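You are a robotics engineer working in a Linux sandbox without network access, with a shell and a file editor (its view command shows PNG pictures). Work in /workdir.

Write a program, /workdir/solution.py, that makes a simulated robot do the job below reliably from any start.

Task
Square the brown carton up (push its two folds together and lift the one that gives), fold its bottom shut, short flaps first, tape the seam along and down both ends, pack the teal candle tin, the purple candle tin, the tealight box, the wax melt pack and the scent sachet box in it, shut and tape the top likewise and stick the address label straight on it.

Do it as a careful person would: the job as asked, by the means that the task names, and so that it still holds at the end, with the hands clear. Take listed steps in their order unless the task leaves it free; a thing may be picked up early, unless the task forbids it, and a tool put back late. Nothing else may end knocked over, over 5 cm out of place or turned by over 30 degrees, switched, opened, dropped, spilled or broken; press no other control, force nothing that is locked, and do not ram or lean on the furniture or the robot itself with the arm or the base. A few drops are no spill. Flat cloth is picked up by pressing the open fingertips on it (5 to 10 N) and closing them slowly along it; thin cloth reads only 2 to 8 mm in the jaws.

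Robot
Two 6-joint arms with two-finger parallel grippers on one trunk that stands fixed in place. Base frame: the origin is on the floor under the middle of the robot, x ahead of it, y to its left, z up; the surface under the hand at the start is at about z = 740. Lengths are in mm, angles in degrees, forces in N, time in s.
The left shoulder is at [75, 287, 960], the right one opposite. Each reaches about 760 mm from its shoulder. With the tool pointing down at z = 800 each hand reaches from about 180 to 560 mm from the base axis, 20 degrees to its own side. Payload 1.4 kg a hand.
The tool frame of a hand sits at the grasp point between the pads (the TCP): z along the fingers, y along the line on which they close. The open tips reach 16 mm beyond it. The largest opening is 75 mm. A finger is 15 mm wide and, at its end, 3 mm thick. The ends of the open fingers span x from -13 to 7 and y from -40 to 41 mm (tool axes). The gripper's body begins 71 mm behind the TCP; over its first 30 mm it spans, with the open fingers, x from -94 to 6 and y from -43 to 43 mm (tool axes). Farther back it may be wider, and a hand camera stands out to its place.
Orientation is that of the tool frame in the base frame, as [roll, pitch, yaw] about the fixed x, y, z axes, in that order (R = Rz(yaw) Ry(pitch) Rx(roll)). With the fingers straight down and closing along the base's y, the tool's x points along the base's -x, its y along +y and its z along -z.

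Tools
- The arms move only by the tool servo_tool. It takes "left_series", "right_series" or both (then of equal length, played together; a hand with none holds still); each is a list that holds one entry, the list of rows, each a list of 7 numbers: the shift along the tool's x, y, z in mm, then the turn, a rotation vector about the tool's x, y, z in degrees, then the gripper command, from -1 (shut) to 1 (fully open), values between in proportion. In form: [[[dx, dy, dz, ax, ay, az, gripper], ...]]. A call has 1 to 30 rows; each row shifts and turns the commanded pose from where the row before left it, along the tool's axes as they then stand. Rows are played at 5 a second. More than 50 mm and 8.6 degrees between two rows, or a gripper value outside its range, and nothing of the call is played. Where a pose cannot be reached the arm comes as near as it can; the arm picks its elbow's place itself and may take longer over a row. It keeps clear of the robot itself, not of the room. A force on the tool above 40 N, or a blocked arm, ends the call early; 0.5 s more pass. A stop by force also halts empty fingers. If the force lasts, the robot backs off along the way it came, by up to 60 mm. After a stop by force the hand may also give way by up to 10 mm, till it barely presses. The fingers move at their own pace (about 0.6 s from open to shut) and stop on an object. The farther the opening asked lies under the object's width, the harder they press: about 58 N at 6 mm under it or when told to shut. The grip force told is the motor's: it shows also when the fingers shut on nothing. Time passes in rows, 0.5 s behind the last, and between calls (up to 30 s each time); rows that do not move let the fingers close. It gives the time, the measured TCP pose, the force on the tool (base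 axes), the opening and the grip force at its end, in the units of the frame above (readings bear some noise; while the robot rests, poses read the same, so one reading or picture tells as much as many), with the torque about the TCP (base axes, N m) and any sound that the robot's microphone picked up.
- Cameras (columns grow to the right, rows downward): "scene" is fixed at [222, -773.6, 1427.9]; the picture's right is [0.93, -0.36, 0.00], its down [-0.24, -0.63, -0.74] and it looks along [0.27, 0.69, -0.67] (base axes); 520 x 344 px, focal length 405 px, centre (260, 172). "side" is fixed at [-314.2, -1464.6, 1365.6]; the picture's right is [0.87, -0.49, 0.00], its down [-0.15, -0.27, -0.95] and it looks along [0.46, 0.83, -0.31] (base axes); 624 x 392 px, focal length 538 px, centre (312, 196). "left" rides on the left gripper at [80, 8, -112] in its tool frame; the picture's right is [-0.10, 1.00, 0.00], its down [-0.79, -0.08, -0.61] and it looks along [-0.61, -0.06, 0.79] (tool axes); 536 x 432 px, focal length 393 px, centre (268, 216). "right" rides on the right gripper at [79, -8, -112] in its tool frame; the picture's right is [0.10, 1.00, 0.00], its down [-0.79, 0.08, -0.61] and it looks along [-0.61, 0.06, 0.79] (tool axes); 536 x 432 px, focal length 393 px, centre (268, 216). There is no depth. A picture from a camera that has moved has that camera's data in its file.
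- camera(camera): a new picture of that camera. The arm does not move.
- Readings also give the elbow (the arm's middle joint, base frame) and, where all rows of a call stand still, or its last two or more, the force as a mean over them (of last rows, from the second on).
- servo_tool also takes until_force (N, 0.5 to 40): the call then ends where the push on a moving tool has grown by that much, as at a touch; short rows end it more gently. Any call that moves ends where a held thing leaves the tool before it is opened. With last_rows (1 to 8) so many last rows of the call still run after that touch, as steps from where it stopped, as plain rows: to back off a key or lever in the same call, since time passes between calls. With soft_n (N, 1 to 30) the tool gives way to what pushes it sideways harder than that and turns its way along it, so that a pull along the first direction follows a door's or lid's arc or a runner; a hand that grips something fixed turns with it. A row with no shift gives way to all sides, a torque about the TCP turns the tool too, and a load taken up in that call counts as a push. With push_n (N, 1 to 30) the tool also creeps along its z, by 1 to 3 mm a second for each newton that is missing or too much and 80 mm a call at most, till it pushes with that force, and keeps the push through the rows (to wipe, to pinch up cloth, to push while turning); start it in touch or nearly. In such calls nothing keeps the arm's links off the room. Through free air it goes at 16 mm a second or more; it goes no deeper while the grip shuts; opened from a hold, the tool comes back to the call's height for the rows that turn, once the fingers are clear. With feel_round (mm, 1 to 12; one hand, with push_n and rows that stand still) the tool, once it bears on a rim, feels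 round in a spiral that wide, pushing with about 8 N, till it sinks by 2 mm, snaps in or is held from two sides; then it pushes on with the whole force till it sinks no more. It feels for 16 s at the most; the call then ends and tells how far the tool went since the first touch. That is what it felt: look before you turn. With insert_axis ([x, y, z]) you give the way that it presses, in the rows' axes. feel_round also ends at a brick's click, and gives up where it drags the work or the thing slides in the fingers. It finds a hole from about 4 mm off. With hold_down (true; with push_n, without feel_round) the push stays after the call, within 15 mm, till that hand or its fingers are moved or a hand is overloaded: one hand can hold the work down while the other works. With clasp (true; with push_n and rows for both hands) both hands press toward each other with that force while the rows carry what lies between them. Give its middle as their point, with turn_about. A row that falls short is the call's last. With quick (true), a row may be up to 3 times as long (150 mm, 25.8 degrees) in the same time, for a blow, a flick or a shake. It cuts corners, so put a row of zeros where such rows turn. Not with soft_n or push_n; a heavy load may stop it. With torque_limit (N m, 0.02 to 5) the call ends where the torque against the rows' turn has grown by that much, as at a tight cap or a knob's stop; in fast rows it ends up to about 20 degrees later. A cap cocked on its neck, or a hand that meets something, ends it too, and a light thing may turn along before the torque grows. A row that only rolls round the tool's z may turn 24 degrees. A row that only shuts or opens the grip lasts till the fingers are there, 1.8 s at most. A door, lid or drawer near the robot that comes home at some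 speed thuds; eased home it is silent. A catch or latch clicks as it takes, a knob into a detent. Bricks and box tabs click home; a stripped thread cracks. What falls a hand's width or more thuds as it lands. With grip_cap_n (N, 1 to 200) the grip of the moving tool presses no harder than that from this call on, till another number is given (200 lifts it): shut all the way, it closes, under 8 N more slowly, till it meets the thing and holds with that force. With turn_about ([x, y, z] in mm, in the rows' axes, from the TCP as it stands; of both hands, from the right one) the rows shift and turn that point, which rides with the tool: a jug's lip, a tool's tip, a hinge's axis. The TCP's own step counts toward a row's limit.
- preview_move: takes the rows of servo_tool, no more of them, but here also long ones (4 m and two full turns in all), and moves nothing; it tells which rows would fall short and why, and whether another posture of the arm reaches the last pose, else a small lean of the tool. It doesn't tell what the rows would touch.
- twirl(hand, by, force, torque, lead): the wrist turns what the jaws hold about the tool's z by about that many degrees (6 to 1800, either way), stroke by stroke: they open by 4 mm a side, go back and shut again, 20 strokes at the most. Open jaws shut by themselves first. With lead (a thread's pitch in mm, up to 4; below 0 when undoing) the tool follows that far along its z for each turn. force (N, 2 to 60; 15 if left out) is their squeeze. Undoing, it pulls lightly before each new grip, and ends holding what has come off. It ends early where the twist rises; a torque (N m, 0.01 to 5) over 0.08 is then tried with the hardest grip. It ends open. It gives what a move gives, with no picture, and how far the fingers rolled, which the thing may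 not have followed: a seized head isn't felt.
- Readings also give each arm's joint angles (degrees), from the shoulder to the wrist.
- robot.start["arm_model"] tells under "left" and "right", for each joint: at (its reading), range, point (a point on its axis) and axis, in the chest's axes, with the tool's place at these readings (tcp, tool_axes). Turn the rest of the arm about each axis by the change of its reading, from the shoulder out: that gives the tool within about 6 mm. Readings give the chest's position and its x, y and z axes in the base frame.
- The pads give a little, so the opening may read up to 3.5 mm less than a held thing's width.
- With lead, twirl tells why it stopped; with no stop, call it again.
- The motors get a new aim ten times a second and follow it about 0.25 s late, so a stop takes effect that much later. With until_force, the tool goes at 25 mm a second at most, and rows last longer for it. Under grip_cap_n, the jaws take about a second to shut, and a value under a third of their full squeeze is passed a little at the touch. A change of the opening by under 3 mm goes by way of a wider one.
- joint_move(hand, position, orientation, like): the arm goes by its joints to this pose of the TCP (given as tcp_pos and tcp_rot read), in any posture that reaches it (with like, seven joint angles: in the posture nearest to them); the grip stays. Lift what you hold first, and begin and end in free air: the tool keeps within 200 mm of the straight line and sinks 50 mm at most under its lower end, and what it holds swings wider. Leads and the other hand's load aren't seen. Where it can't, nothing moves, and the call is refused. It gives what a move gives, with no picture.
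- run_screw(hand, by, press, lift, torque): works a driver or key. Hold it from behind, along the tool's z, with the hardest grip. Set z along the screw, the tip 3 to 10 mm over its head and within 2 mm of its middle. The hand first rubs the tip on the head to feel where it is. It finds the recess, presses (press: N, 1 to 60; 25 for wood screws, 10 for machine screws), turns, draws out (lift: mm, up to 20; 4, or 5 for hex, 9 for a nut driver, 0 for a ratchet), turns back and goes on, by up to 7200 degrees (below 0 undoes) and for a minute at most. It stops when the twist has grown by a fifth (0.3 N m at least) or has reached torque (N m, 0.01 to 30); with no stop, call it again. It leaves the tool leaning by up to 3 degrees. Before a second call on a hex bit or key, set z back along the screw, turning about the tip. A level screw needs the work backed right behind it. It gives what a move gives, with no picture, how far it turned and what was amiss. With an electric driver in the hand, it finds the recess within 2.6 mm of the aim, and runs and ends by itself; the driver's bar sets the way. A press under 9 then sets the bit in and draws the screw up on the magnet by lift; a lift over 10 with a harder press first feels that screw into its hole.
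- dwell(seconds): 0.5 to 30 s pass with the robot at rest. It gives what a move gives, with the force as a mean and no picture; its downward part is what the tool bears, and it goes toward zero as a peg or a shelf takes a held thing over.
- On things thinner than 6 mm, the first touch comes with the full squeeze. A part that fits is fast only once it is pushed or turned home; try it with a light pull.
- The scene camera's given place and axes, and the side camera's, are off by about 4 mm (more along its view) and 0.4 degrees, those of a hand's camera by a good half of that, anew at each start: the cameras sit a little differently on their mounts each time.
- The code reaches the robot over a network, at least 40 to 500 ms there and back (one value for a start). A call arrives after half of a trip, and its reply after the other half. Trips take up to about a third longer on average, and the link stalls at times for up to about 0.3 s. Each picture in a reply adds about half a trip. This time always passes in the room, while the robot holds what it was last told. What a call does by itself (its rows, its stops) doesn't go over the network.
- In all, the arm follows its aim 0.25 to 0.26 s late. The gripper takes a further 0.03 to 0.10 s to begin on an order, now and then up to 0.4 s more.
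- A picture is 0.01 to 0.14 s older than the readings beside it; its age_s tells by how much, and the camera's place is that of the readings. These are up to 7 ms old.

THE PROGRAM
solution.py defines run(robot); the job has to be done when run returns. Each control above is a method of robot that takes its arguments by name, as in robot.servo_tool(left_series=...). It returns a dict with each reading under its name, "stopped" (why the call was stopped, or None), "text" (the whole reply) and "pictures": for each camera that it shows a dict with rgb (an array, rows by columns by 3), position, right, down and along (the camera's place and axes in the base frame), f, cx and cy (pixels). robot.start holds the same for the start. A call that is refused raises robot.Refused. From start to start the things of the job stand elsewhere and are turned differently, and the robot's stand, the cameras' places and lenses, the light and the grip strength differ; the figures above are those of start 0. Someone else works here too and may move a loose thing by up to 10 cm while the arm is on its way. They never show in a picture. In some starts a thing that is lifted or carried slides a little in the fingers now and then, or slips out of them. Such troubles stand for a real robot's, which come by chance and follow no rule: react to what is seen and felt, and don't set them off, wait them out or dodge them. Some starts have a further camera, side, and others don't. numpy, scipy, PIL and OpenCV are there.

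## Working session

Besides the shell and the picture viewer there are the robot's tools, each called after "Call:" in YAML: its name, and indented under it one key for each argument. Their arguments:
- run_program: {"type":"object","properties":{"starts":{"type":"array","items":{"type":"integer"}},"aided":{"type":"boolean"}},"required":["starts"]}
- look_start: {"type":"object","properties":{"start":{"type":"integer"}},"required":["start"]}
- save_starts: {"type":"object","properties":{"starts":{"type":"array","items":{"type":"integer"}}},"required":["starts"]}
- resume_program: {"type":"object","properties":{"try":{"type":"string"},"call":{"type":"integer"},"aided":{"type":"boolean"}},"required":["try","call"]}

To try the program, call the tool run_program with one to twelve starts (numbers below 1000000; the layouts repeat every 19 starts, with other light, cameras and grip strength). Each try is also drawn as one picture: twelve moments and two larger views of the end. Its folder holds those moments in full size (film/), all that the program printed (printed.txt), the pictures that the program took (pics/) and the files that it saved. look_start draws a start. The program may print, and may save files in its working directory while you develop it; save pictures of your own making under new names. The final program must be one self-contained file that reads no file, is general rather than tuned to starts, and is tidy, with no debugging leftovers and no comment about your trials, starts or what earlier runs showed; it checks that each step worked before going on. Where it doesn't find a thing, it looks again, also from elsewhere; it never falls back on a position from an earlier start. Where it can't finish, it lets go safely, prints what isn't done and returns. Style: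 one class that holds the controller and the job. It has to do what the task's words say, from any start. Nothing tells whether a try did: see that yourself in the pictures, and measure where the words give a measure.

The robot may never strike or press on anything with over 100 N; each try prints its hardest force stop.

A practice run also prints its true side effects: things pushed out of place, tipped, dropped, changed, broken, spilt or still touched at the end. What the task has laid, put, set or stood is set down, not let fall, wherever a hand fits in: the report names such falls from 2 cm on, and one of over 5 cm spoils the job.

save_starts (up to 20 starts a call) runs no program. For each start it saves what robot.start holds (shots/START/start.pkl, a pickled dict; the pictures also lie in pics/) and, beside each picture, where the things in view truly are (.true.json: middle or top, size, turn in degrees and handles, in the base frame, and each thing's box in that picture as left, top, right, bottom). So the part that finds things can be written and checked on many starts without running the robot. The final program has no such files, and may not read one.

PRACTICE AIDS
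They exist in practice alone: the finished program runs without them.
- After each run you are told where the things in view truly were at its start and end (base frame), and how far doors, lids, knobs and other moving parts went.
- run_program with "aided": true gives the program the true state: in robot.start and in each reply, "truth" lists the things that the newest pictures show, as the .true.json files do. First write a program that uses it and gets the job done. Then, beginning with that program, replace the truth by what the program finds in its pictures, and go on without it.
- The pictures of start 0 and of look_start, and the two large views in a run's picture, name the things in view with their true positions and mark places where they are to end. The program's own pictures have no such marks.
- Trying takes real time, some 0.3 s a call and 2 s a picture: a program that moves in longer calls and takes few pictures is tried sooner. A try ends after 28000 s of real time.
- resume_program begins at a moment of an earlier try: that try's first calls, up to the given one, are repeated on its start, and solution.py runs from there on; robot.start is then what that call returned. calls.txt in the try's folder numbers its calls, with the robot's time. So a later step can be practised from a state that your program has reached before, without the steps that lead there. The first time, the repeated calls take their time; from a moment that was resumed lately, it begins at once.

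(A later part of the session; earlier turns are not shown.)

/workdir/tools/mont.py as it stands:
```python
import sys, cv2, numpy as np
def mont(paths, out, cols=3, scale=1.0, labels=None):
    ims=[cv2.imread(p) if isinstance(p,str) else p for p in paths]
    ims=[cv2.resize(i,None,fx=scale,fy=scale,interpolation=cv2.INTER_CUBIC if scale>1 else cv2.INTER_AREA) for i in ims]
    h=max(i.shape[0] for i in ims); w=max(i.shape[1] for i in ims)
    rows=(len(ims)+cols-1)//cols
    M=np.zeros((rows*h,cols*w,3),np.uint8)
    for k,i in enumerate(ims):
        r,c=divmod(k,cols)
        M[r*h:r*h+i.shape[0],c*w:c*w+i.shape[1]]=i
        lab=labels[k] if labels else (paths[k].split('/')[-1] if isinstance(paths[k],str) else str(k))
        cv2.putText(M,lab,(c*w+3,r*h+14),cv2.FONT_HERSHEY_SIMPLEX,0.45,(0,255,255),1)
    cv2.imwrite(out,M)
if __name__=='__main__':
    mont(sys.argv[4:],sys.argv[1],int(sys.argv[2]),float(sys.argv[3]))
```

```bash
cd /workdir; ls runs/114_start102/pics | head -3; ls runs/114_start102/pics | grep -E "^0*(89|90)"; python3 tools/mont.py view/a.png 2 1 runs/114_start102/v899_right.jpg runs/114_start102/v273_right.jpg; cat src/e_square.py
```

```text
000_left.json
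000_left.png
000_right.json
890_scene.json
890_scene.png
893_scene.json
893_scene.png
906_scene.json
906_scene.png

    # Making the carton up

    def free_places(self, name, needs, places, dislike=0):
        """These places, those in front that are near the first and keep some points on the table and clear of things."""
        spots = within(places.T[..., None], *needs)
        room = clearance(spots, 0, self.obstacles('table', name, CARTON, *GOODS))
        overhang = self.front - np.where(needs[2] < 20, spots[..., 0], 999).min(1)
        cost = np.linalg.norm((places - places[0]) * (1, 1, 3), axis=1) + dislike
        return places[(cost + 12 * np.maximum(25 - room, 0) + 4 * np.maximum(overhang, 0)).argsort()]

    def lay_out(self):
        """Chooses the places for the work, for its end and for squaring the carton, and the zone that they take up."""
        turning = np.hstack([area((-80, 80), (-50, 50), 10), area((-100, 100), (-75, 140), 25),
                             area((-150, 150), (-100, 60), 40)])
        taping = np.hstack([turning, area((-220, -110), (-32, 32), 50), area((110, 200), (-32, 32), 40)])
        out = np.clip(self.front - 310, 0, 50)
        places = grid((400 + out, -160 + out, 0), [(395, 450), (-230, -110), (-1, 1)])
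        places[:, 0] -= 0.25 * np.minimum(places[:, 1] + 160, 0)
        places[:, 2] += -56 + 0.06 * (places[:, 0] - 400) + 0.15 * np.minimum(places[:, 1] + 160, 0)
        self.work = self.free_places(CARTON, taping, places)[0]
        self.final = self.free_places(CARTON, taping, grid((435, -200, -64), [(425, 450), (-235, -175), (-67, -62)]))[0]
        gun = area((-170, 165), (-70, 65), 25)
        nearest = max(350, self.front + 60)
        self.ready = self.free_places(GUN, gun, grid((max(400, nearest + 10), -600, 34),
                                                     [(nearest, max(430, nearest + 20)), (-640, -570), (28, 40)]))[0]
        hands = area((-325, 280), (-40, 95), 20)
        self.flat = self.flat_place(hands)
        swept = [within(self.work, *turning), within(self.flat, *hands), within(self.places[GUN], *gun),
                 within(self.ready, *gun), within(self.work, *area((-30, 150), (140, 260), 0))]
        swept += [within(place, *area((-181, 181), (-125, 125), 0)) for place in self.between(self.flat, (0, 0.5, 1)).T]
        self.zone = cKDTree(np.vstack(swept)[:, :2])

    def flat_place(self, hands):
        """A place at which the hands have room to square the carton, with few of the goods at the points they pass."""
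        places = grid((max(self.front + 100, 400), -215, -88), [(285, 435), (-344, -200), (-98, -78)], 7)
        spots = within(places.T[..., None], *hands)
        dislike = 150 * cramped(places.T) + 70 * sum(clearance(spots, 0, self.blocks[name]) < 15 for name in GOODS)
        stances = np.array([(*left, 0, pitch) for left in ((0, 0), (-14, 0), (0, 13), (0, 26), (8, 22))
                            for pitch in (0, 12, 22)]).T[..., None]
        leaning = [area((-158 - height, -158), (60, 115), height) for height in (40, 75)]
        best = None
        for place in self.free_places(CARTON, np.hstack([area((-181, 181), (-60, 125), 10), *leaning]), places, dislike):
            mark = self.rate(self.opening(place)[0](*stances), self.obstacles('table', CARTON, *GOODS),
                             self.blocks['table'], 0).min(0).max()
            if best is None or mark > best[0]:
                best = mark, place
            if mark > 0.55:
                break
        return best[1]

    def reshape(self, form, skew=0):
        """Takes note of the carton's form."""
        self.form, self.top, self.skew = form, form[1], skew
        self.shapes[CARTON] = 'brown', [carton(*form, skew)]
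        self.note(CARTON, self.places[CARTON])

    def on_carton(self, along, across, height):
        """A point given along the seam, across it and above the carton's upper creases."""
        return within(self.places[CARTON], along, across, self.top + height)

    def inspect(self, *forms):
        """Finds the squared carton and by how much it is off square. Tells which of these forms it has."""
        last = self.places[CARTON]
        self.blocks[CARTON] = [block(within(last, 0, 0, 0), rz(last[2]), (130, 130, 255))]
        for hand in HANDS:
            self.park(hand)
        scene = self.look('scene')
        for hand, stance in (('left', (-20, 35, 0)), ('right', (0, 30, 0)), ('left', (20, 20, 0))):
            views = [scene, self.peek(hand, within(last, 0, 0, 110), 500, stance)]
            self.park(hand)
            finds = []
            for form in forms:
                def shape(numbers):
                    return placed([carton(*form, numbers[3])], numbers)

                guesses = [vec(*last, skew) for skew in (0, 58)[:1 + (form == TUBE)]]
                for skew in (0, 50, -50)[:3 if form == TUBE else 1]:
                    guesses += [vec(*place[:2], last[2] + wrap(place[2] - last[2], 180), skew) for _, place
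                                in consensus([scene], 'brown', [carton(*form, skew)], self.behind)[:1]]
                for guess in guesses:
                    for numbers in (fit(views, 'brown', shape, guess, (50, 30, 10, 4)),
                                    fit(views, 'brown', shape, fit([scene], 'brown', shape, guess), (15, 8, 4))):
                        finds.append((match(views, 'brown', shape(numbers))[0], form, numbers))
            agreed, form, (x, y, yaw, skew) = max(finds, key=lambda find: find[0])
            self.log('inspect', form, vec(x, y, yaw, skew).round(1), np.round([find[0] for find in finds], 2))
            for view in views: cv2.imwrite(f's{view.call:03d}_{view.name}.jpg', __import__('aid').draw(view, [shape((x, y, yaw, skew))]))
            if agreed > 0.55:
                self.places[CARTON] = vec(x, y, yaw)
                self.reshape(form, skew)
                return form
        raise Failed('the carton does not have the form that it should have')

    def stand_up(self, before, after):
        """Takes the lying carton by its upper near flap and stands it at the place of work, that end up."""
        tilts = vec(0, 0, 0, 10, 20, 32, 44, 56, 68, 80, 90, 90, 90)
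        turns = tilts + vec(18, 18, 18, 8, 0, 0, 1, 2, 3, 3, 3, 3, 3)
        lifts = vec(-15, -15, 0, 0, 6, *[14] * 6, 3, 3)
        first, last = np.eye(13)[[0, -1], :, None]
        shares = np.clip((tilts - 20) / 60, 0, 1)
        run = 44

        def frames():
            start, end = (vec(*within(place, 0, across, 0)[:2], place[2])
                          for place, across in ((self.places[CARTON], before[0] / 2), (self.work, -HALF_WIDE)))
            edges = start[:, None] + np.outer(end - start, shares)
            return within(edges, 0, 0, lifts), rz(edges[2]), rz(edges[2]) @ rx(-tilts)

        def make(along, pitch, slant):
            edge, level, tilted = frames()
            flap = level @ rx(90 - turns)
            rot = flap @ tool(0, pitch)
            pinch = edge + tilted @ vec(151 * sin(self.skew), -after[1], 151 * cos(self.skew)) + 52 * flap[..., 2]
            pinch = pinch + (along[..., None] - first * slant[..., None]) * level[..., 0]
            return {'left': (pinch + run * first * flap[..., 2] - 75 * last * rot[..., 2], rot)}

        def touched():
            edge, _, tilted = frames()
            return [block(edge + tilted @ vec(0, 15 - before[0] / 2, 76), tilted, (107, before[0] / 2 - 15, 76))]

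        def ease():
            return self.plan(make, ranges, self.obstacles(CARTON), touched(), OPEN)[1]

        ranges = [(-45, -10, 30), (10, 35, 58), (0, 35, 60)]
        for leeway in (2, 0.7):
            if ease() < 0.2 * leeway:
                self.bring(vec(*within(self.work, 0, 14, 0)[:2], self.work[2]), 15, leeway)
                self.inspect(before)
        run += 12 * np.clip(ease(), 0, 1)
        path = spelled(make, self.approach(CARTON, make, ranges, lambda: self.obstacles(CARTON), touched, OPEN))['left']
        if self.lag('left')[2] < -13:
            self.log('landed', self.lag('left'))
            self.free('left')
            return
        outward = path[2][1].T @ rz(self.places[CARTON][2]) @ vec(0, -10, 0)
        self.settle('left', path[0])
        self.move('left', path[1], step=15)
        for _ in range(3):
            self.move('left', path[2], step=15)
            self.set_grip('left', 0, rest=2, grip_cap_n=200)
            self.log('pinched', self.width('left'))
            if self.width('left') < 8:
                break
            self.set_grip('left', OPEN)
            path = [(pos + rot @ outward, rot) for pos, rot in path]
        if 1 < self.width('left') < 8:
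            self.move('left', *path[3:11], step=20)
            self.settle('left', path[10])
            self.log('up')
            self.move('left', path[11], step=5)
            self.log('down')
            self.note(CARTON, self.work)
        self.set_grip('left', 50)
        self.shift('left', -75 * self.aim['left'][1][:, 2], step=20)

    def true_up(self, skew):
        """Turns the standing carton's right end by its flap till the walls stay square. The left hand backs it."""
        farthest = -64 if skew > 0 else 2
        skews = np.concatenate([[skew], np.linspace(skew, farthest, 7), [farthest / 2, 0, 0, 0]])
        heights, gaps = vec(102, 42, *[44] * 7, 42, 102, 110), vec(35, 10, 6, 4, 2, 0, -2, -2, 2, 6, 40, 50)
        backing = self.top + vec(*[-10] * 11, 90)
        front = -HALF_WIDE * cos(skews)

        def places():
            yaws = self.places[CARTON][2] + 0.5 * np.minimum(skews, 0) * (skew > 0)
            return *within((*self.on_carton(-30, front[0], 0)[:2], yaws), 30, -front, 0).T[:2], yaws

        def make(aside, pitch, *stance):
            ends = places()[2] + 90 - skews
            pinch = within(places(), HALF_LONG, 0, self.top + heights) + aside[..., None] * rz(ends)[..., 0]
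            return {'left': at_tip(within(places(), -30, front - gaps, backing), tool(*stance)),
                    'right': (pinch, tool(ends, pitch))}

        def touched():
            return [block(within(places(), 0, front, 126), rz(places()[2]), (170, 2, 126))]

        ranges = [(-30, 0, 10), (-10, 35, 50), (-100, -45, 40), (5, 30, 65), (-10, 35, 70)]
        paths = spelled(make, self.approach(CARTON, make, ranges, lambda: self.obstacles(CARTON), touched, 0))
        self.set_grip('right', 56)
        self.play({hand: path[1:2] for hand, path in paths.items()}, step=15)
        self.set_grip('right', 0, rest=2, grip_cap_n=200)
        self.log('pinched', self.width('right'))
        self.play({hand: path[2:8] for hand, path in paths.items()}, step=15)
        self.log('bent')
        self.wait(2)
        self.play({hand: path[8:10] for hand, path in paths.items()}, step=15)
        self.log('back')
        self.set_grip('right', 56)
        self.play({hand: path[10:] for hand, path in paths.items()}, step=20)

    def feel_level(self, poses):
        """Lowers hands to these poses and on till they touch. Returns how much higher that is."""
        self.play({hand: [shifted(pose, 9 * UP)] for hand, pose in poses.items()}, step=15)
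        met = self.feel(dict.fromkeys(poses, -3 * UP), 9, 2)
        return {hand: (met[hand] - tip_of(pose))[2] if met else 0.0 for hand, pose in poses.items()}

    def slide(self, name, make, ranges, width, press):
        """Presses fingertips on a thing and draws it along. The paths begin and end over it.

        Tells whether the fingertips came down on it.
        """
        paths = spelled(make, self.approach(name, make, ranges, lambda: self.obstacles('table', name),
                                            lambda: self.blocks['table'], width))
        levels = self.feel_level({hand: path[1] for hand, path in paths.items()})
        met = min(levels.values()) > -14
        if met:
            self.follow({hand: [shifted(pose, levels[hand] * UP) for pose in path[2:-1]]
                         for hand, path in paths.items()}, 8, press)
        self.log('dragged', len(paths), met)
        self.play({hand: [shifted(self.pose(hand), height * UP) for height in (3, 15, 60)] for hand in paths}, step=15)
        return met

    def draw_in(self, hand, name):
        """Draws a thing that lies too far out to be taken toward a hand's shoulder, as far as there is room."""
        def top():
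            part = placed(self.shapes[name][1], self.places[name])[0]
            return vec(*part.mean(0)[:2], part[:, 2].max()) + beyond * rz(toward)[:, 0]

        def make(yaw, pitch, spin):
            tips = top() + np.outer(vec(0, 0, 0, 0.3, 0.65, 1, 1), way) + np.outer(vec(60, 0, 0, 0, 0, 0, 60), UP)
            return {hand: at_tip(tips, tool(yaw + np.zeros(7), pitch) @ rz(spin))}

        toward, beyond = heading(vec(*self.places[name][:2]) - (60, 300 * SIDE[hand])), 0
        ways = -80 * rz(toward + vec(0, 15, -15, 30, -30, 45, -45, 60, -60))[..., 0]
        passed = (top() * (1, 1, 0) + (TABLE + 15) * UP) + ways[:, None] * vec(0.4, 0.7, 1)[:, None]
        room = np.minimum(clearance(passed, self.radius(name), self.obstacles('table', name)),
                          passed[:, -1, 0] - self.front - 2 * self.radius(name))
        way = ways[np.minimum(room, 10).argmax()]
        for beyond in (5, 17, -7):
            if self.slide(name, make, [(toward - 30, toward, toward + 30), (10, 35, 80), (-110, 0, 110)], 8, 8):
                self.note(name, self.places[name] + vec(*way[:2], 0))
                break
        if not self.spot(name, [self.look(hand)]):
            self.seek(name)

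    def between(self, goal, shares):
        """The x, y and yaw of places on the carton's way to a goal."""
        return self.places[CARTON][:, None] + np.outer(goal - self.places[CARTON], shares)

    def drag(self, goal):
        """Presses fingertips on the flat carton and draws it to a place. Near there, both hands turn it."""
        way = goal - self.places[CARTON]
        shares, heights = vec(0, 0, 0, 0.15, 0.4, 0.7, 1, 1, 1), vec(70, *[9] * 7, 70)
        if abs(way[2]) > 3 and np.linalg.norm(way[:2]) < 70:
            ranges = {'left': [(-160, -120, -90), (-45, 0, 45), (-110, -55, -20), (5, 30, 60)],
                      'right': [(60, 110, 160), (-45, 0, 45), (-50, 0, 90), (-10, 10, 50)]}
        else:
            ranges = {'right': [(-110, 0, 110), (-70, 0, 70), (-90, 0, 90), (-10, 10, 40)]}

        def make(*numbers):
            places = self.between(goal, shares)
            return {hand: at_tip(within(places, *numbers[4 * k:4 * k + 2], heights),
                                 tool(places[2] - goal[2] + numbers[4 * k + 2], numbers[4 * k + 3]))
                    for k, hand in enumerate(ranges)}

        self.slide(CARTON, make, sum(ranges.values(), []), OPEN if len(ranges) == 1 else 0, 12 / len(ranges))
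        self.note(CARTON, goal)

    def shove(self, goal, clasps):
        """Clasps the squared carton at its ends and takes it to a place.

        clasps has eight stations of the fingertips on the way: across the carton and over the table.
        """
        across, heights = np.array(clasps, float)[[0, 0, *range(8), 7, 7]].T + [vec(*[0] * 12), vec(70, *[0] * 10, 60)]
        shares = vec(0, 0, 0, 0.2, 0.4, 0.6, 0.75, 0.9, 1, 1, 1, 1)
        out = HALF_LONG + vec(40, 20, *[3] * 8, 30, 45)

        def make(*stances):
            places = self.between(goal, shares)
            return {hand: at_tip(within(places, -SIDE[hand] * out, across, heights),
                                 rz(places[2] + 90) @ rx(-SIDE[hand] * stances[3 * k])
                                 @ tool(*stances[3 * k + 1:3 * k + 3])) for k, hand in enumerate(HANDS)}

        def touched():
            places, top = self.between(goal, shares), self.shapes[CARTON][1][0][:, 2].max() + np.ptp(heights[1:-1])
            return [block(within(places, 0, 0, 0), rz(places[2]), (HALF_LONG, 150, top)), *self.blocks['table']]

        paths = spelled(make, self.approach(CARTON, make, [(20, 38, 65), (-45, 0, 45), (-25, 0, 55)] * 2,
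                                            lambda: self.obstacles('table', CARTON), touched, 0))
        along = rz(self.between(goal, shares)[2])[..., 0]
        self.play({hand: paths[hand][1:2] for hand in HANDS}, step=15)
        met = self.feel({hand: 5 * SIDE[hand] * along[0] for hand in HANDS}, 8, 3.5)
        if not met:
            self.play({hand: paths[hand][1::-1] for hand in HANDS}, step=15)
            return
        offsets = {hand: (met[hand] - tip_of(paths[hand][2])) @ along[0] for hand in HANDS}
        self.log('met', __import__('dev').f1(offsets.values()))
        spare = (offsets['right'] - offsets['left']) / 2
        aims = {}
        for hand in HANDS:
            shifts = offsets[hand] * (1 - shares) - SIDE[hand] * spare * shares
            paths[hand] = [shifted(pose, shift * way) for pose, shift, way in zip(paths[hand], shifts, along)]
            aims[hand] = [pushing(hand, pose, SIDE[hand] * 5.0 * way + 0.4 * UP)
                          for pose, way in zip(paths[hand], along)]
        if (self.play({hand: aims[hand][2:7] for hand in HANDS}, step=12, rest=4)
                or self.play({hand: aims[hand][7:10] for hand in HANDS}, step=12)):
            self.play({hand: [shifted(self.pose(hand), -SIDE[hand] * 35 * along[0] + height * UP) for height in (0, 60)]
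                       for hand in HANDS}, step=15)
            return
        self.log('shoved', round(self.span() - 2 * HALF_LONG, 1))
        self.play({hand: paths[hand][9:] for hand in HANDS}, step=15)
        self.log('released')
        self.note(CARTON, goal)

    def span(self):
        return np.linalg.norm(self.tip('left') - self.tip('right'))

    def squeeze(self, left, right, force, down=6.0):
        """Pushes the fingertips toward each other from these poses, the left ones also down on the table."""
        line = tip_of(right) - tip_of(left)
        line *= force / np.linalg.norm(line)
        return self.play({'left': [pushing('left', left, line - down * UP)],
                          'right': [pushing('right', right, -line)]}, step=12)

    def opening(self, place=None, ends=(0, 0)):
        """The maker of the paths that square the carton, and its ranges. ends tells how far its folds are off."""
        rolls = {'left': np.interp(OPENING, (45, 100, 112), (-38, -45, -58)),
                 'right': np.interp(OPENING, (15, 50, 80, 100, 112), (33, 5, 0, -15, -35))}
        rolls['left'][13:] = -30
        beyond = np.interp(OPENING, (15, 45, 60, 100, 105), (0, 7, 12, 14, 20))
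        beyond[13:] = 15
        left = np.array([[-204, 70], [-204, 2]] + [[-186, 3]] * 10 + [[-228, 42]] + [[-300, 115]] * 7)
        right = np.stack([29 + 150 * cos(OPENING), 7 + 150 * sin(OPENING)], -1)
        right[:2] = (212, 70), (212, 2)

        def make(*stances):
            flat = self.places[CARTON] if place is None else place
            paths = {}
            for k, (hand, tips) in enumerate((('left', left), ('right', right))):
                rot = rz(flat[2] + 90) @ rx(rolls[hand]) @ tool(*stances[2 * k:2 * k + 2])
                tips = within(flat, tips[:, 0] + ends[k], 0, tips[:, 1])
                paths[hand] = at_tip(tips + (hand == 'right') * beyond[:, None] * rot[..., 2], rot)
            return paths

        return make, [(-14, 0, 12), (-5, 0, 30), (-12, 0, 12), (-5, 0, 30)]

    def prise(self, stop, fold, hardest, paths):
        """Squeezes the flat carton between these poses, lifts its right fold and leads that up along the paths.

        Tells whether the carton opened, or None if a fingertip slid off its fold.
        """
        along = rz(self.places[CARTON][2])[:, 0]

        def radius():
            return np.linalg.norm(self.tip('right') - self.tip('left') - 2 * HALF_LONG * along)

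        self.move('left', pushing('left', stop, -3 * UP))
        self.settle('right', shifted(fold, 7 * along))
        self.move('right', shifted(fold, -2 * along))
        self.squeeze(stop, fold, 4)
        seated = radius()
        lifted = shifted(fold, 25 * UP)
        rows = [(stop, fold, 7), *((stop, lifted, force) for force in (*range(7, hardest + 1, 3), 12)),
                *zip(paths['left'][2:5], paths['right'][2:5], (13, 11.5, 9))]
        for row in rows:
            self.squeeze(*row)
            if radius() < seated - 24:
                return None
        self.log('prised', round(radius() - seated), round(self.span() - seated - 2 * HALF_LONG))
        shortened = seated + 2 * HALF_LONG - self.span()
        if shortened > 17:
            return True if shortened < 50 else None
        self.squeeze(stop, lifted, 6)
        self.squeeze(stop, fold, 3)
        self.play({'left': [shifted(stop, -3 * along)], 'right': [shifted(fold, 7 * along)]}, step=12)
        return False

    def square(self):
        """Pushes the flat carton's folds together, lifts the right one and leads it over till the walls stay square.

        The fingertips meet the folds with their edges, which lets the folds turn. The right fold gives most easily
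        when it is met just under its top. Returns whether the carton opened.
        """
        make, ranges = self.opening()
        numbers = self.approach(CARTON, make, ranges, lambda: self.obstacles('table', CARTON),
                                lambda: self.blocks['table'], 0)
        paths = spelled(make, numbers)
        place = self.places[CARTON]
        along = rz(place[2])[:, 0]
        levels = self.feel_level({hand: paths[hand][1] for hand in HANDS})
        self.log('levels', __import__('dev').f1(levels.values()))
        stop, fold = (shifted(paths[hand][1], levels[hand] * UP) for hand in HANDS)
        self.move('left', pushing('left', stop, -3 * UP))
        self.move('right', shifted(fold, 9 * UP), shifted(fold, 3.5 * UP))
        met = self.feel({'right': -5 * along}, 16, 5)
        opened = None
        if met:
            ends = (self.tip('left') - within(place, -184, 0, 0)) @ along, (met['right'] - within(place, 184, 0, 0)) @ along
            fold = shifted(fold, (met['right'] - tip_of(fold)) @ along * along)
            paths = spelled(self.opening(place, ends)[0], numbers)
            paths['right'] = [shifted(pose, min(levels['right'], 0) * UP) for pose in paths['right']]
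            for height, hardest in ((self.seat, 22), (self.seat + 1.3, 25), (self.seat - 1.3, 31)):
                opened = self.prise(stop, shifted(fold, height * UP), hardest, paths)
                self.log('opened', opened, height)
                if opened is not False:
                    break
        if not opened:
            self.seat += bool(met) * (-1 if opened is None else 0.7)
            self.play({hand: [shifted(self.pose(hand), (10 * -SIDE[hand]) * along + height * UP) for height in (5, 70)]
                       for hand in HANDS}, step=15)
            return False
        self.lead_over(paths, along, 5)
        self.places[CARTON] = vec(*within(place, ends[0] - 60, 0, 0)[:2], place[2])
        self.reshape(TUBE)
        return True

    def lead_over(self, paths, along, first):
        """Leads the right fold on from a station of the paths, and well over, since the walls spring back."""
        for k in range(first, 10):
            self.squeeze(paths['left'][k], paths['right'][k], np.interp(OPENING[k], (45, 70), (9, 5)), 3)
        for k in (10, 11):
            self.play({'left': [paths['left'][k]], 'right': [pushing('right', paths['right'][k], -2 * along - 2.5 * UP)]},
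                      step=12)
        self.play({'left': paths['left'][12:14],
                   'right': [pushing('right', pose, -along - 4 * UP) for pose in paths['right'][12:14]]}, step=20)
        self.move('right', *[pushing('right', pose, -3 * UP) for pose in paths['right'][14:17]], step=10)
        self.log('over')
        self.wait(2)
        self.move('right', *paths['right'][17:], step=12)
        self.shift('right', 40 * UP + 30 * along)
        self.log('squared')

    def reopen(self):
        """Leads a carton over once more whose walls have sunk back half way."""
        along = rz(self.places[CARTON][2])[:, 0]
        first = np.clip(np.searchsorted(OPENING[:10], 85 - self.skew) - 1, 2, 8)
        make, ranges = self.opening(vec(*self.on_carton(79, 0, 0)[:2], self.places[CARTON][2]))
        numbers, mark = self.plan(make, ranges, self.obstacles('table', CARTON), self.blocks['table'], 0)
        if mark < -0.6:
            raise Failed('there is no room for the hands at the carton')
        paths = spelled(make, numbers)
        beside = shifted(paths['right'][first], 35 * along - 8 * UP)
        self.gather({'left': paths['left'][0], 'right': shifted(beside, 70 * UP)})
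        level = self.feel_level({'left': paths['left'][1]})['left']
        paths['left'] = [shifted(pose, level * UP) for pose in paths['left']]
        self.move('right', beside, step=15)
        self.lead_over(paths, along, first)
        self.reshape(TUBE)
```

View /workdir/view/a.png

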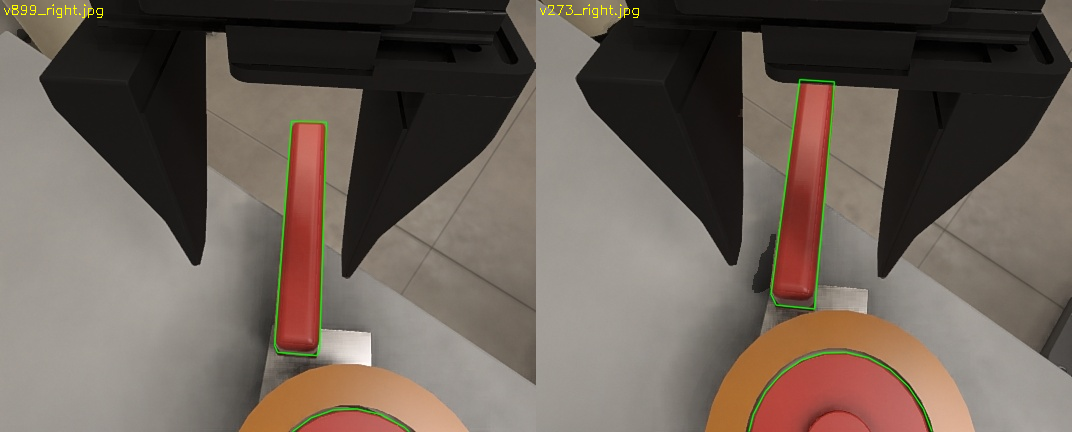

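```bash
cd /workdir; ls runs/114_start102/*.state | xargs -n1 basename | tr '\n' ' '; echo; cat aid.py | head -120; grep -n "stop\|short" runs/114_start102/log.txt | cut -c1-200 | head -20
```

```text
carry@35.state carry@407.state carry@456.state carry@507.state carry@57.state carry@610.state carry@631.state carry@653.state carry@704.state drag@79.state draw_in@554.state draw_in@576.state draw_in@594.state far.state fold@172.state fold@194.state fold@210.state fold@760.state fold@784.state fold@798.state fold@826.state fold_long@191.state fold_long@207.state fold_long@797.state fold_long@820.state hold_flaps@1008.state hold_flaps@1051.state hold_flaps@1102.state hold_flaps@1146.state hold_flaps@262.state hold_flaps@889.state hold_flaps@948.state near2.state purple.state scent.state shove@1034.state shove@1077.state shove@1130.state shove@248.state shove@351.state shove@365.state shove@848.state shove@864.state shove@913.state shove@930.state shove@974.state shove@991.state shut.state shut2.state square.state square@96.state stand_up@148.state stand_up@382.state stow@428.state stow@479.state stow@528.state stow@674.state stow@725.state survey.state take_gun@1018.state take_gun@1061.state take_gun@1112.state take_gun@1154.state take_gun@227.state take_gun@271.state take_gun@897.state take_gun@958.state tape.state tape@1008.state tape@1051.state tape@1102.state tape@1146.state tape@262.state tape@889.state tape@948.state tape_down@307.state tape_up@286.state teal.state tealight.state upend.state upright.state wax.state 
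"development wrapper: truth, logging, saved state"
import sys,os,builtins,pickle,traceback,time
sys.path.insert(0,'/workdir')
from packer import *
import packer,dev
from dev import f0,f1,ypr
np.set_printoptions(precision=1,suppress=True,linewidth=170)
print=dev.print
def draw(v,sets,colour=(0,255,0)):
    im=v.rgb[:,:,::-1].copy(); im[v.clear==0]//=2
    for parts in sets:
        for part in parts:
            if ((part-v.camera[0])@v.camera[1])[:,2].min()>10: cv2.polylines(im,[cv2.convexHull(np.int32(np.round(project(v,part)*16)))],True,colour,1,cv2.LINE_AA,4)
    return im[::-1,::-1].copy() if v.name in HANDS else im
def near(r):
    H=[]
    for h in HANDS:
        pose=(vec(*r[h+'_tcp_pos']),Rotation.from_euler('xyz',r[h+'_tcp_rot'],degrees=True).as_matrix()); H.append(hull(h,inverse(h,pose),r[h+'_grip_width']))
    (a,ra),(b,rb)=H; D=np.linalg.norm(a[:,None]-b,axis=-1)-ra[:,None]-rb; i,j=np.unravel_index(D.argmin(),D.shape)
    open('/workdir/view/meets.txt','a').write(repr([r[h+k] for h in HANDS for k in('_tcp_pos','_tcp_rot','_grip_width')])+'\n')
    return f'gap {D.min():.0f} balls {i-len(a)},{j-len(b)}'
WALL_T={}; CPU0=[0]; CAP=[2350]
class Capped(BaseException): pass
class Aid(Packer):
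    def __init__(s,robot):
        s.T={}; s.calls=0; s.views=[]; s.seen=[]
        class R:
            start=robot.start; Refused=robot.Refused
            def __getattr__(_,k):
                def f(**kw):
                    t=time.time(); r=getattr(robot,k)(**kw); s.calls+=1; s.keep(r); kk=k[:3]+('F' if 'until_force' in kw else ''); w=WALL_T.setdefault(kk,[0,0,0]); w[0]+=1; w[1]+=time.time()-t; w[2]+=max([len(v[0]) for n,v in kw.items() if 'series' in n]+[5*kw.get('seconds',0)])
                    if r.get('time_s',0)>CAP[0]: print('CAPPED'); raise Capped
                    if k=='camera': s.pic=r['pictures'][kw['camera']]
                    if r.get('stopped'): print('  STOP',s.calls,r['stopped'])
                    for kk,v in r.items():
                        if 'out of reach' in kk: print('  !!',s.calls,kk[:5],v[:90],near(r) if 'other arm' in v else '')
                        if 'heard' in kk and 'rip' not in v: print('  sound',s.calls,v)
                    return r
                return f
        super().__init__(R()); s.keep(robot.start)
    def keep(s,r):
        if r.get('truth'):
            s.seen=r['truth']
            for t in r['truth']:
                n=t['name']
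                if n=='candle tin':
                    d=[(np.linalg.norm(np.subtract(s.T[k]['centre'],t['centre']))+abs(wrap(s.T[k]['yaw']-t['yaw']))*.2 if k in s.T else 45,k) for k in('tin0','tin1')]; n=min(d)[1]
                s.T[n]=t
    def cam(s,c):
        try: return s.robot.camera(camera=c)
        except s.robot.Refused: pass
    def look(s,c):
        v=super().look(c); v.rgb=s.pic['rgb']; v.call=s.calls; return v
    def dump(s,tag):
        "pickles the views taken since the last dump"
        for v in s.views: v.patches={}
        pickle.dump((s.views,s.fields()),open(f'{tag}.views','wb')); s.views=[]
    def fields(s): return {k:v for k,v in s.__dict__.items() if k not in('robot','views','pic')}
    def save(s,tag):
        pickle.dump(s.fields(),open(f'{tag}.state','wb')); print('#####',tag,'call',s.calls,'t',s.state['time_s'],'wall',*[f'{k}:{v[0]}/{v[2]:.0f}/{v[1]:.0f}s' for k,v in WALL_T.items()],f'cpu {time.process_time()-CPU0[0]:.0f}s'); WALL_T.clear(); CPU0[0]=time.process_time()
    def load(s,path): s.__dict__.update(pickle.load(open('/workdir/runs/'+path+'.state','rb')))
    def tr(s):
        o=[]
        W={t['name'].split()[2]:t for t in s.seen if t['name'].endswith(' wall')}
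        if VERB[0] and W and not any(t['name']=='brown carton' for t in s.seen):
            n,t=list(W.items())[0]; o.append(f"{n}{f0(t['centre'])}a{np.degrees(np.arcsin(abs(t['axis'][2]))):.0f}")
        for t in s.seen:
            n=t['name']
            if n=='brown carton': o.append(f"C{f0(t['centre'])}y{t['yaw']:.0f}t{t['tilt']}")
            elif GOODSLOG[0] and n in('candle tin',TEALIGHTS,WAX,SACHET) and CARTON in s.places and np.linalg.norm(t['centre'][:2]-s.places[CARTON][:2])<130:
                C=s.T.get('brown carton inside'); pl=vec(*C['top'][:2],C['yaw']) if C else s.places[CARTON]
                o.append(n[0]+f0((vec(*t['centre'])-within(pl,0,0,0))@rz(pl[2]))+f"y{wrap(t['yaw']-pl[2],180):.0f}t{t.get('tilt')}")
            elif n=='address label' and 800<t['centre'][2]<819 and np.abs(s.__dict__.setdefault('lab0',t['centre'])-vec(*t['centre'])).max()>3: o.append(f"FEEDER{f0(vec(*t['centre'])-s.lab0)}")
            elif n=='address label' and LABELLOG[0] and t['centre'][2]>820: o.append(f"A{f0(t['centre'])}y{t['yaw']:.0f}t{t.get('tilt')}")
            elif n=='red tape gun' and t['centre'][2]>775: o.append(f"G{f0(t['centre'])}t{t['tilt']}")
            elif 'moves' in t and 'carton' in n and abs(t['now'])>3: o.append(''.join(w[0] for w in n.replace('back','k').split()[2:])+f"={t['now']:.0f}")
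        return ' '.join(sorted(o))
    def log(s,tag,*a):
        print(s.calls,tag,*a,*[h[0].upper()+f0(s.tip(h))+f0(s.force(h)) for h in HANDS if abs(s.tip(h)[1])<540 or s.tip(h)[0]>130],s.tr())
def main(f):
    def run(robot):
        try: f(robot)
        except Exception: print(traceback.format_exc(limit=-5)); builtins.print('EXC')
        except Capped: builtins.print('CAPPED')
    return run
def why(p,hand,path,solid,touched=(),width=None,other=None):
    q=inverse(hand,(np.array([x[0] for x in path]),np.array([x[1] for x in path]))); c,r=p.hull(hand,q,width)
    o=[f'{hand} slack {slack(q).min():.0f}@{slack(q).argmin()} q{q[slack(q).argmin()].round()}']
    names={id(b):n for n,B in p.blocks.items() for b in B}
    for nm,B,k0 in (('solid',solid,0),('touched',touched,len(r)-BEHIND)):
        if not len(B) or np.isnan(q).any(): continue
        D=np.array([[clearance(c[:,k:k+1],r[k:k+1],[b]) for k in range(k0,len(r))] for b in B]); i=np.unravel_index(D.argmin(),D.shape)
        o.append(f'{nm} {D.min():.0f} {names.get(id(B[i[0]]),i[0])} ball {i[1]+k0-len(r)} moment {i[2]}')
    q2=p.joints(OTHER[hand])[None] if other is None else inverse(OTHER[hand],(np.array([x[0] for x in other]),np.array([x[1] for x in other])))
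    g=spacing((c,r),p.hull(OTHER[hand],q2,None if other is None else width)); o.append(f'gap {g.min():.0f}@{g.argmin()}')
    return '; '.join(o)
def _plan(s,make,ranges,solid,touched=(),width=None,*a,**k):
    t=time.process_time(); x,mark=Packer.plan(s,make,ranges,solid,touched,width,*a,**k); who=make.__qualname__.split('.')[1]
    if who=='opening' and not hasattr(s,'zone'): return x,mark
    if who not in('peek','carrying') or mark<0.6: print(s.calls,'plan',who,f'{mark:.2f}',x.round(),f'{time.process_time()-t:.1f}s')
    if mark<0.4:
        paths=spelled(make,x)
        for h in paths: print('    why',why(s,h,paths[h],solid,touched,width,paths.get(OTHER[h])))
    return x,mark
Aid.plan=_plan
def _spot(s,name,views,*a):
    b=s.places.get(name); ok=Packer.spot(s,name,views,*a); c,parts=s.shapes[name]
    if ok:
        pl=s.places[name]; a,sh=match(views,c,placed(parts,pl))
        print(s.calls,'spot',name,f0(pl),'moved',None if b is None else f0(pl-b),f'{a:.2f} {sh:.2f}','err',s.err(name))
    else: print(s.calls,'spot',name,'FAILED')
    for v in views:
        if hasattr(v,'rgb'): cv2.imwrite(f'v{v.call:03d}_{v.name}.jpg',draw(v,[placed(parts,s.places[name])] if name in s.places else []))
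    return ok
Aid.spot=_spot
def _err(s,name):
    pl=s.places[name]
    if 'tin' in name: T=[t for k,t in s.T.items() if k.startswith('tin')]; t=min(T,key=lambda t:np.linalg.norm(t['centre'][:2]-pl[:2])) if T else None
    else: t=s.T.get({CARTON:'brown carton',GUN:'red tape gun',LABEL:'address label'}.get(name,name))
    if t is None: return None
238:  STOP 621 stopped in row 2 (left hand): the force on the tool passed its limit at 40 N (the readings are from after the stop); the commanded pose is now the measured one
240:  STOP 622 stopped in row 1 (left hand): the force on the tool passed its limit at 40 N (the readings are from after the stop); the commanded pose is now the measured one
241:  !! 622 left  row 1 (row 1: the arm is stretched; short by 7.0 mm and 2.0 degrees) 
242:  STOP 623 stopped in row 2 (left hand): the force on the tool passed its limit at 40 N (the readings are from after the stop); the commanded pose is now the measured one
243:  !! 623 left  row 2 (row 2: the arm is stretched; short by 12.0 mm and 1.0 degrees) 
303:  STOP 777 stopped in row 2 (right hand): the force on the tool passed its limit at 41 N (the readings are from after the stop); the commanded pose is now the measured one
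472:  !! 1128 left  row 6 (row 6: joint 4 at its end (1 is at the shoulder); short by 6.0 mm and 0.0 degrees) 
```

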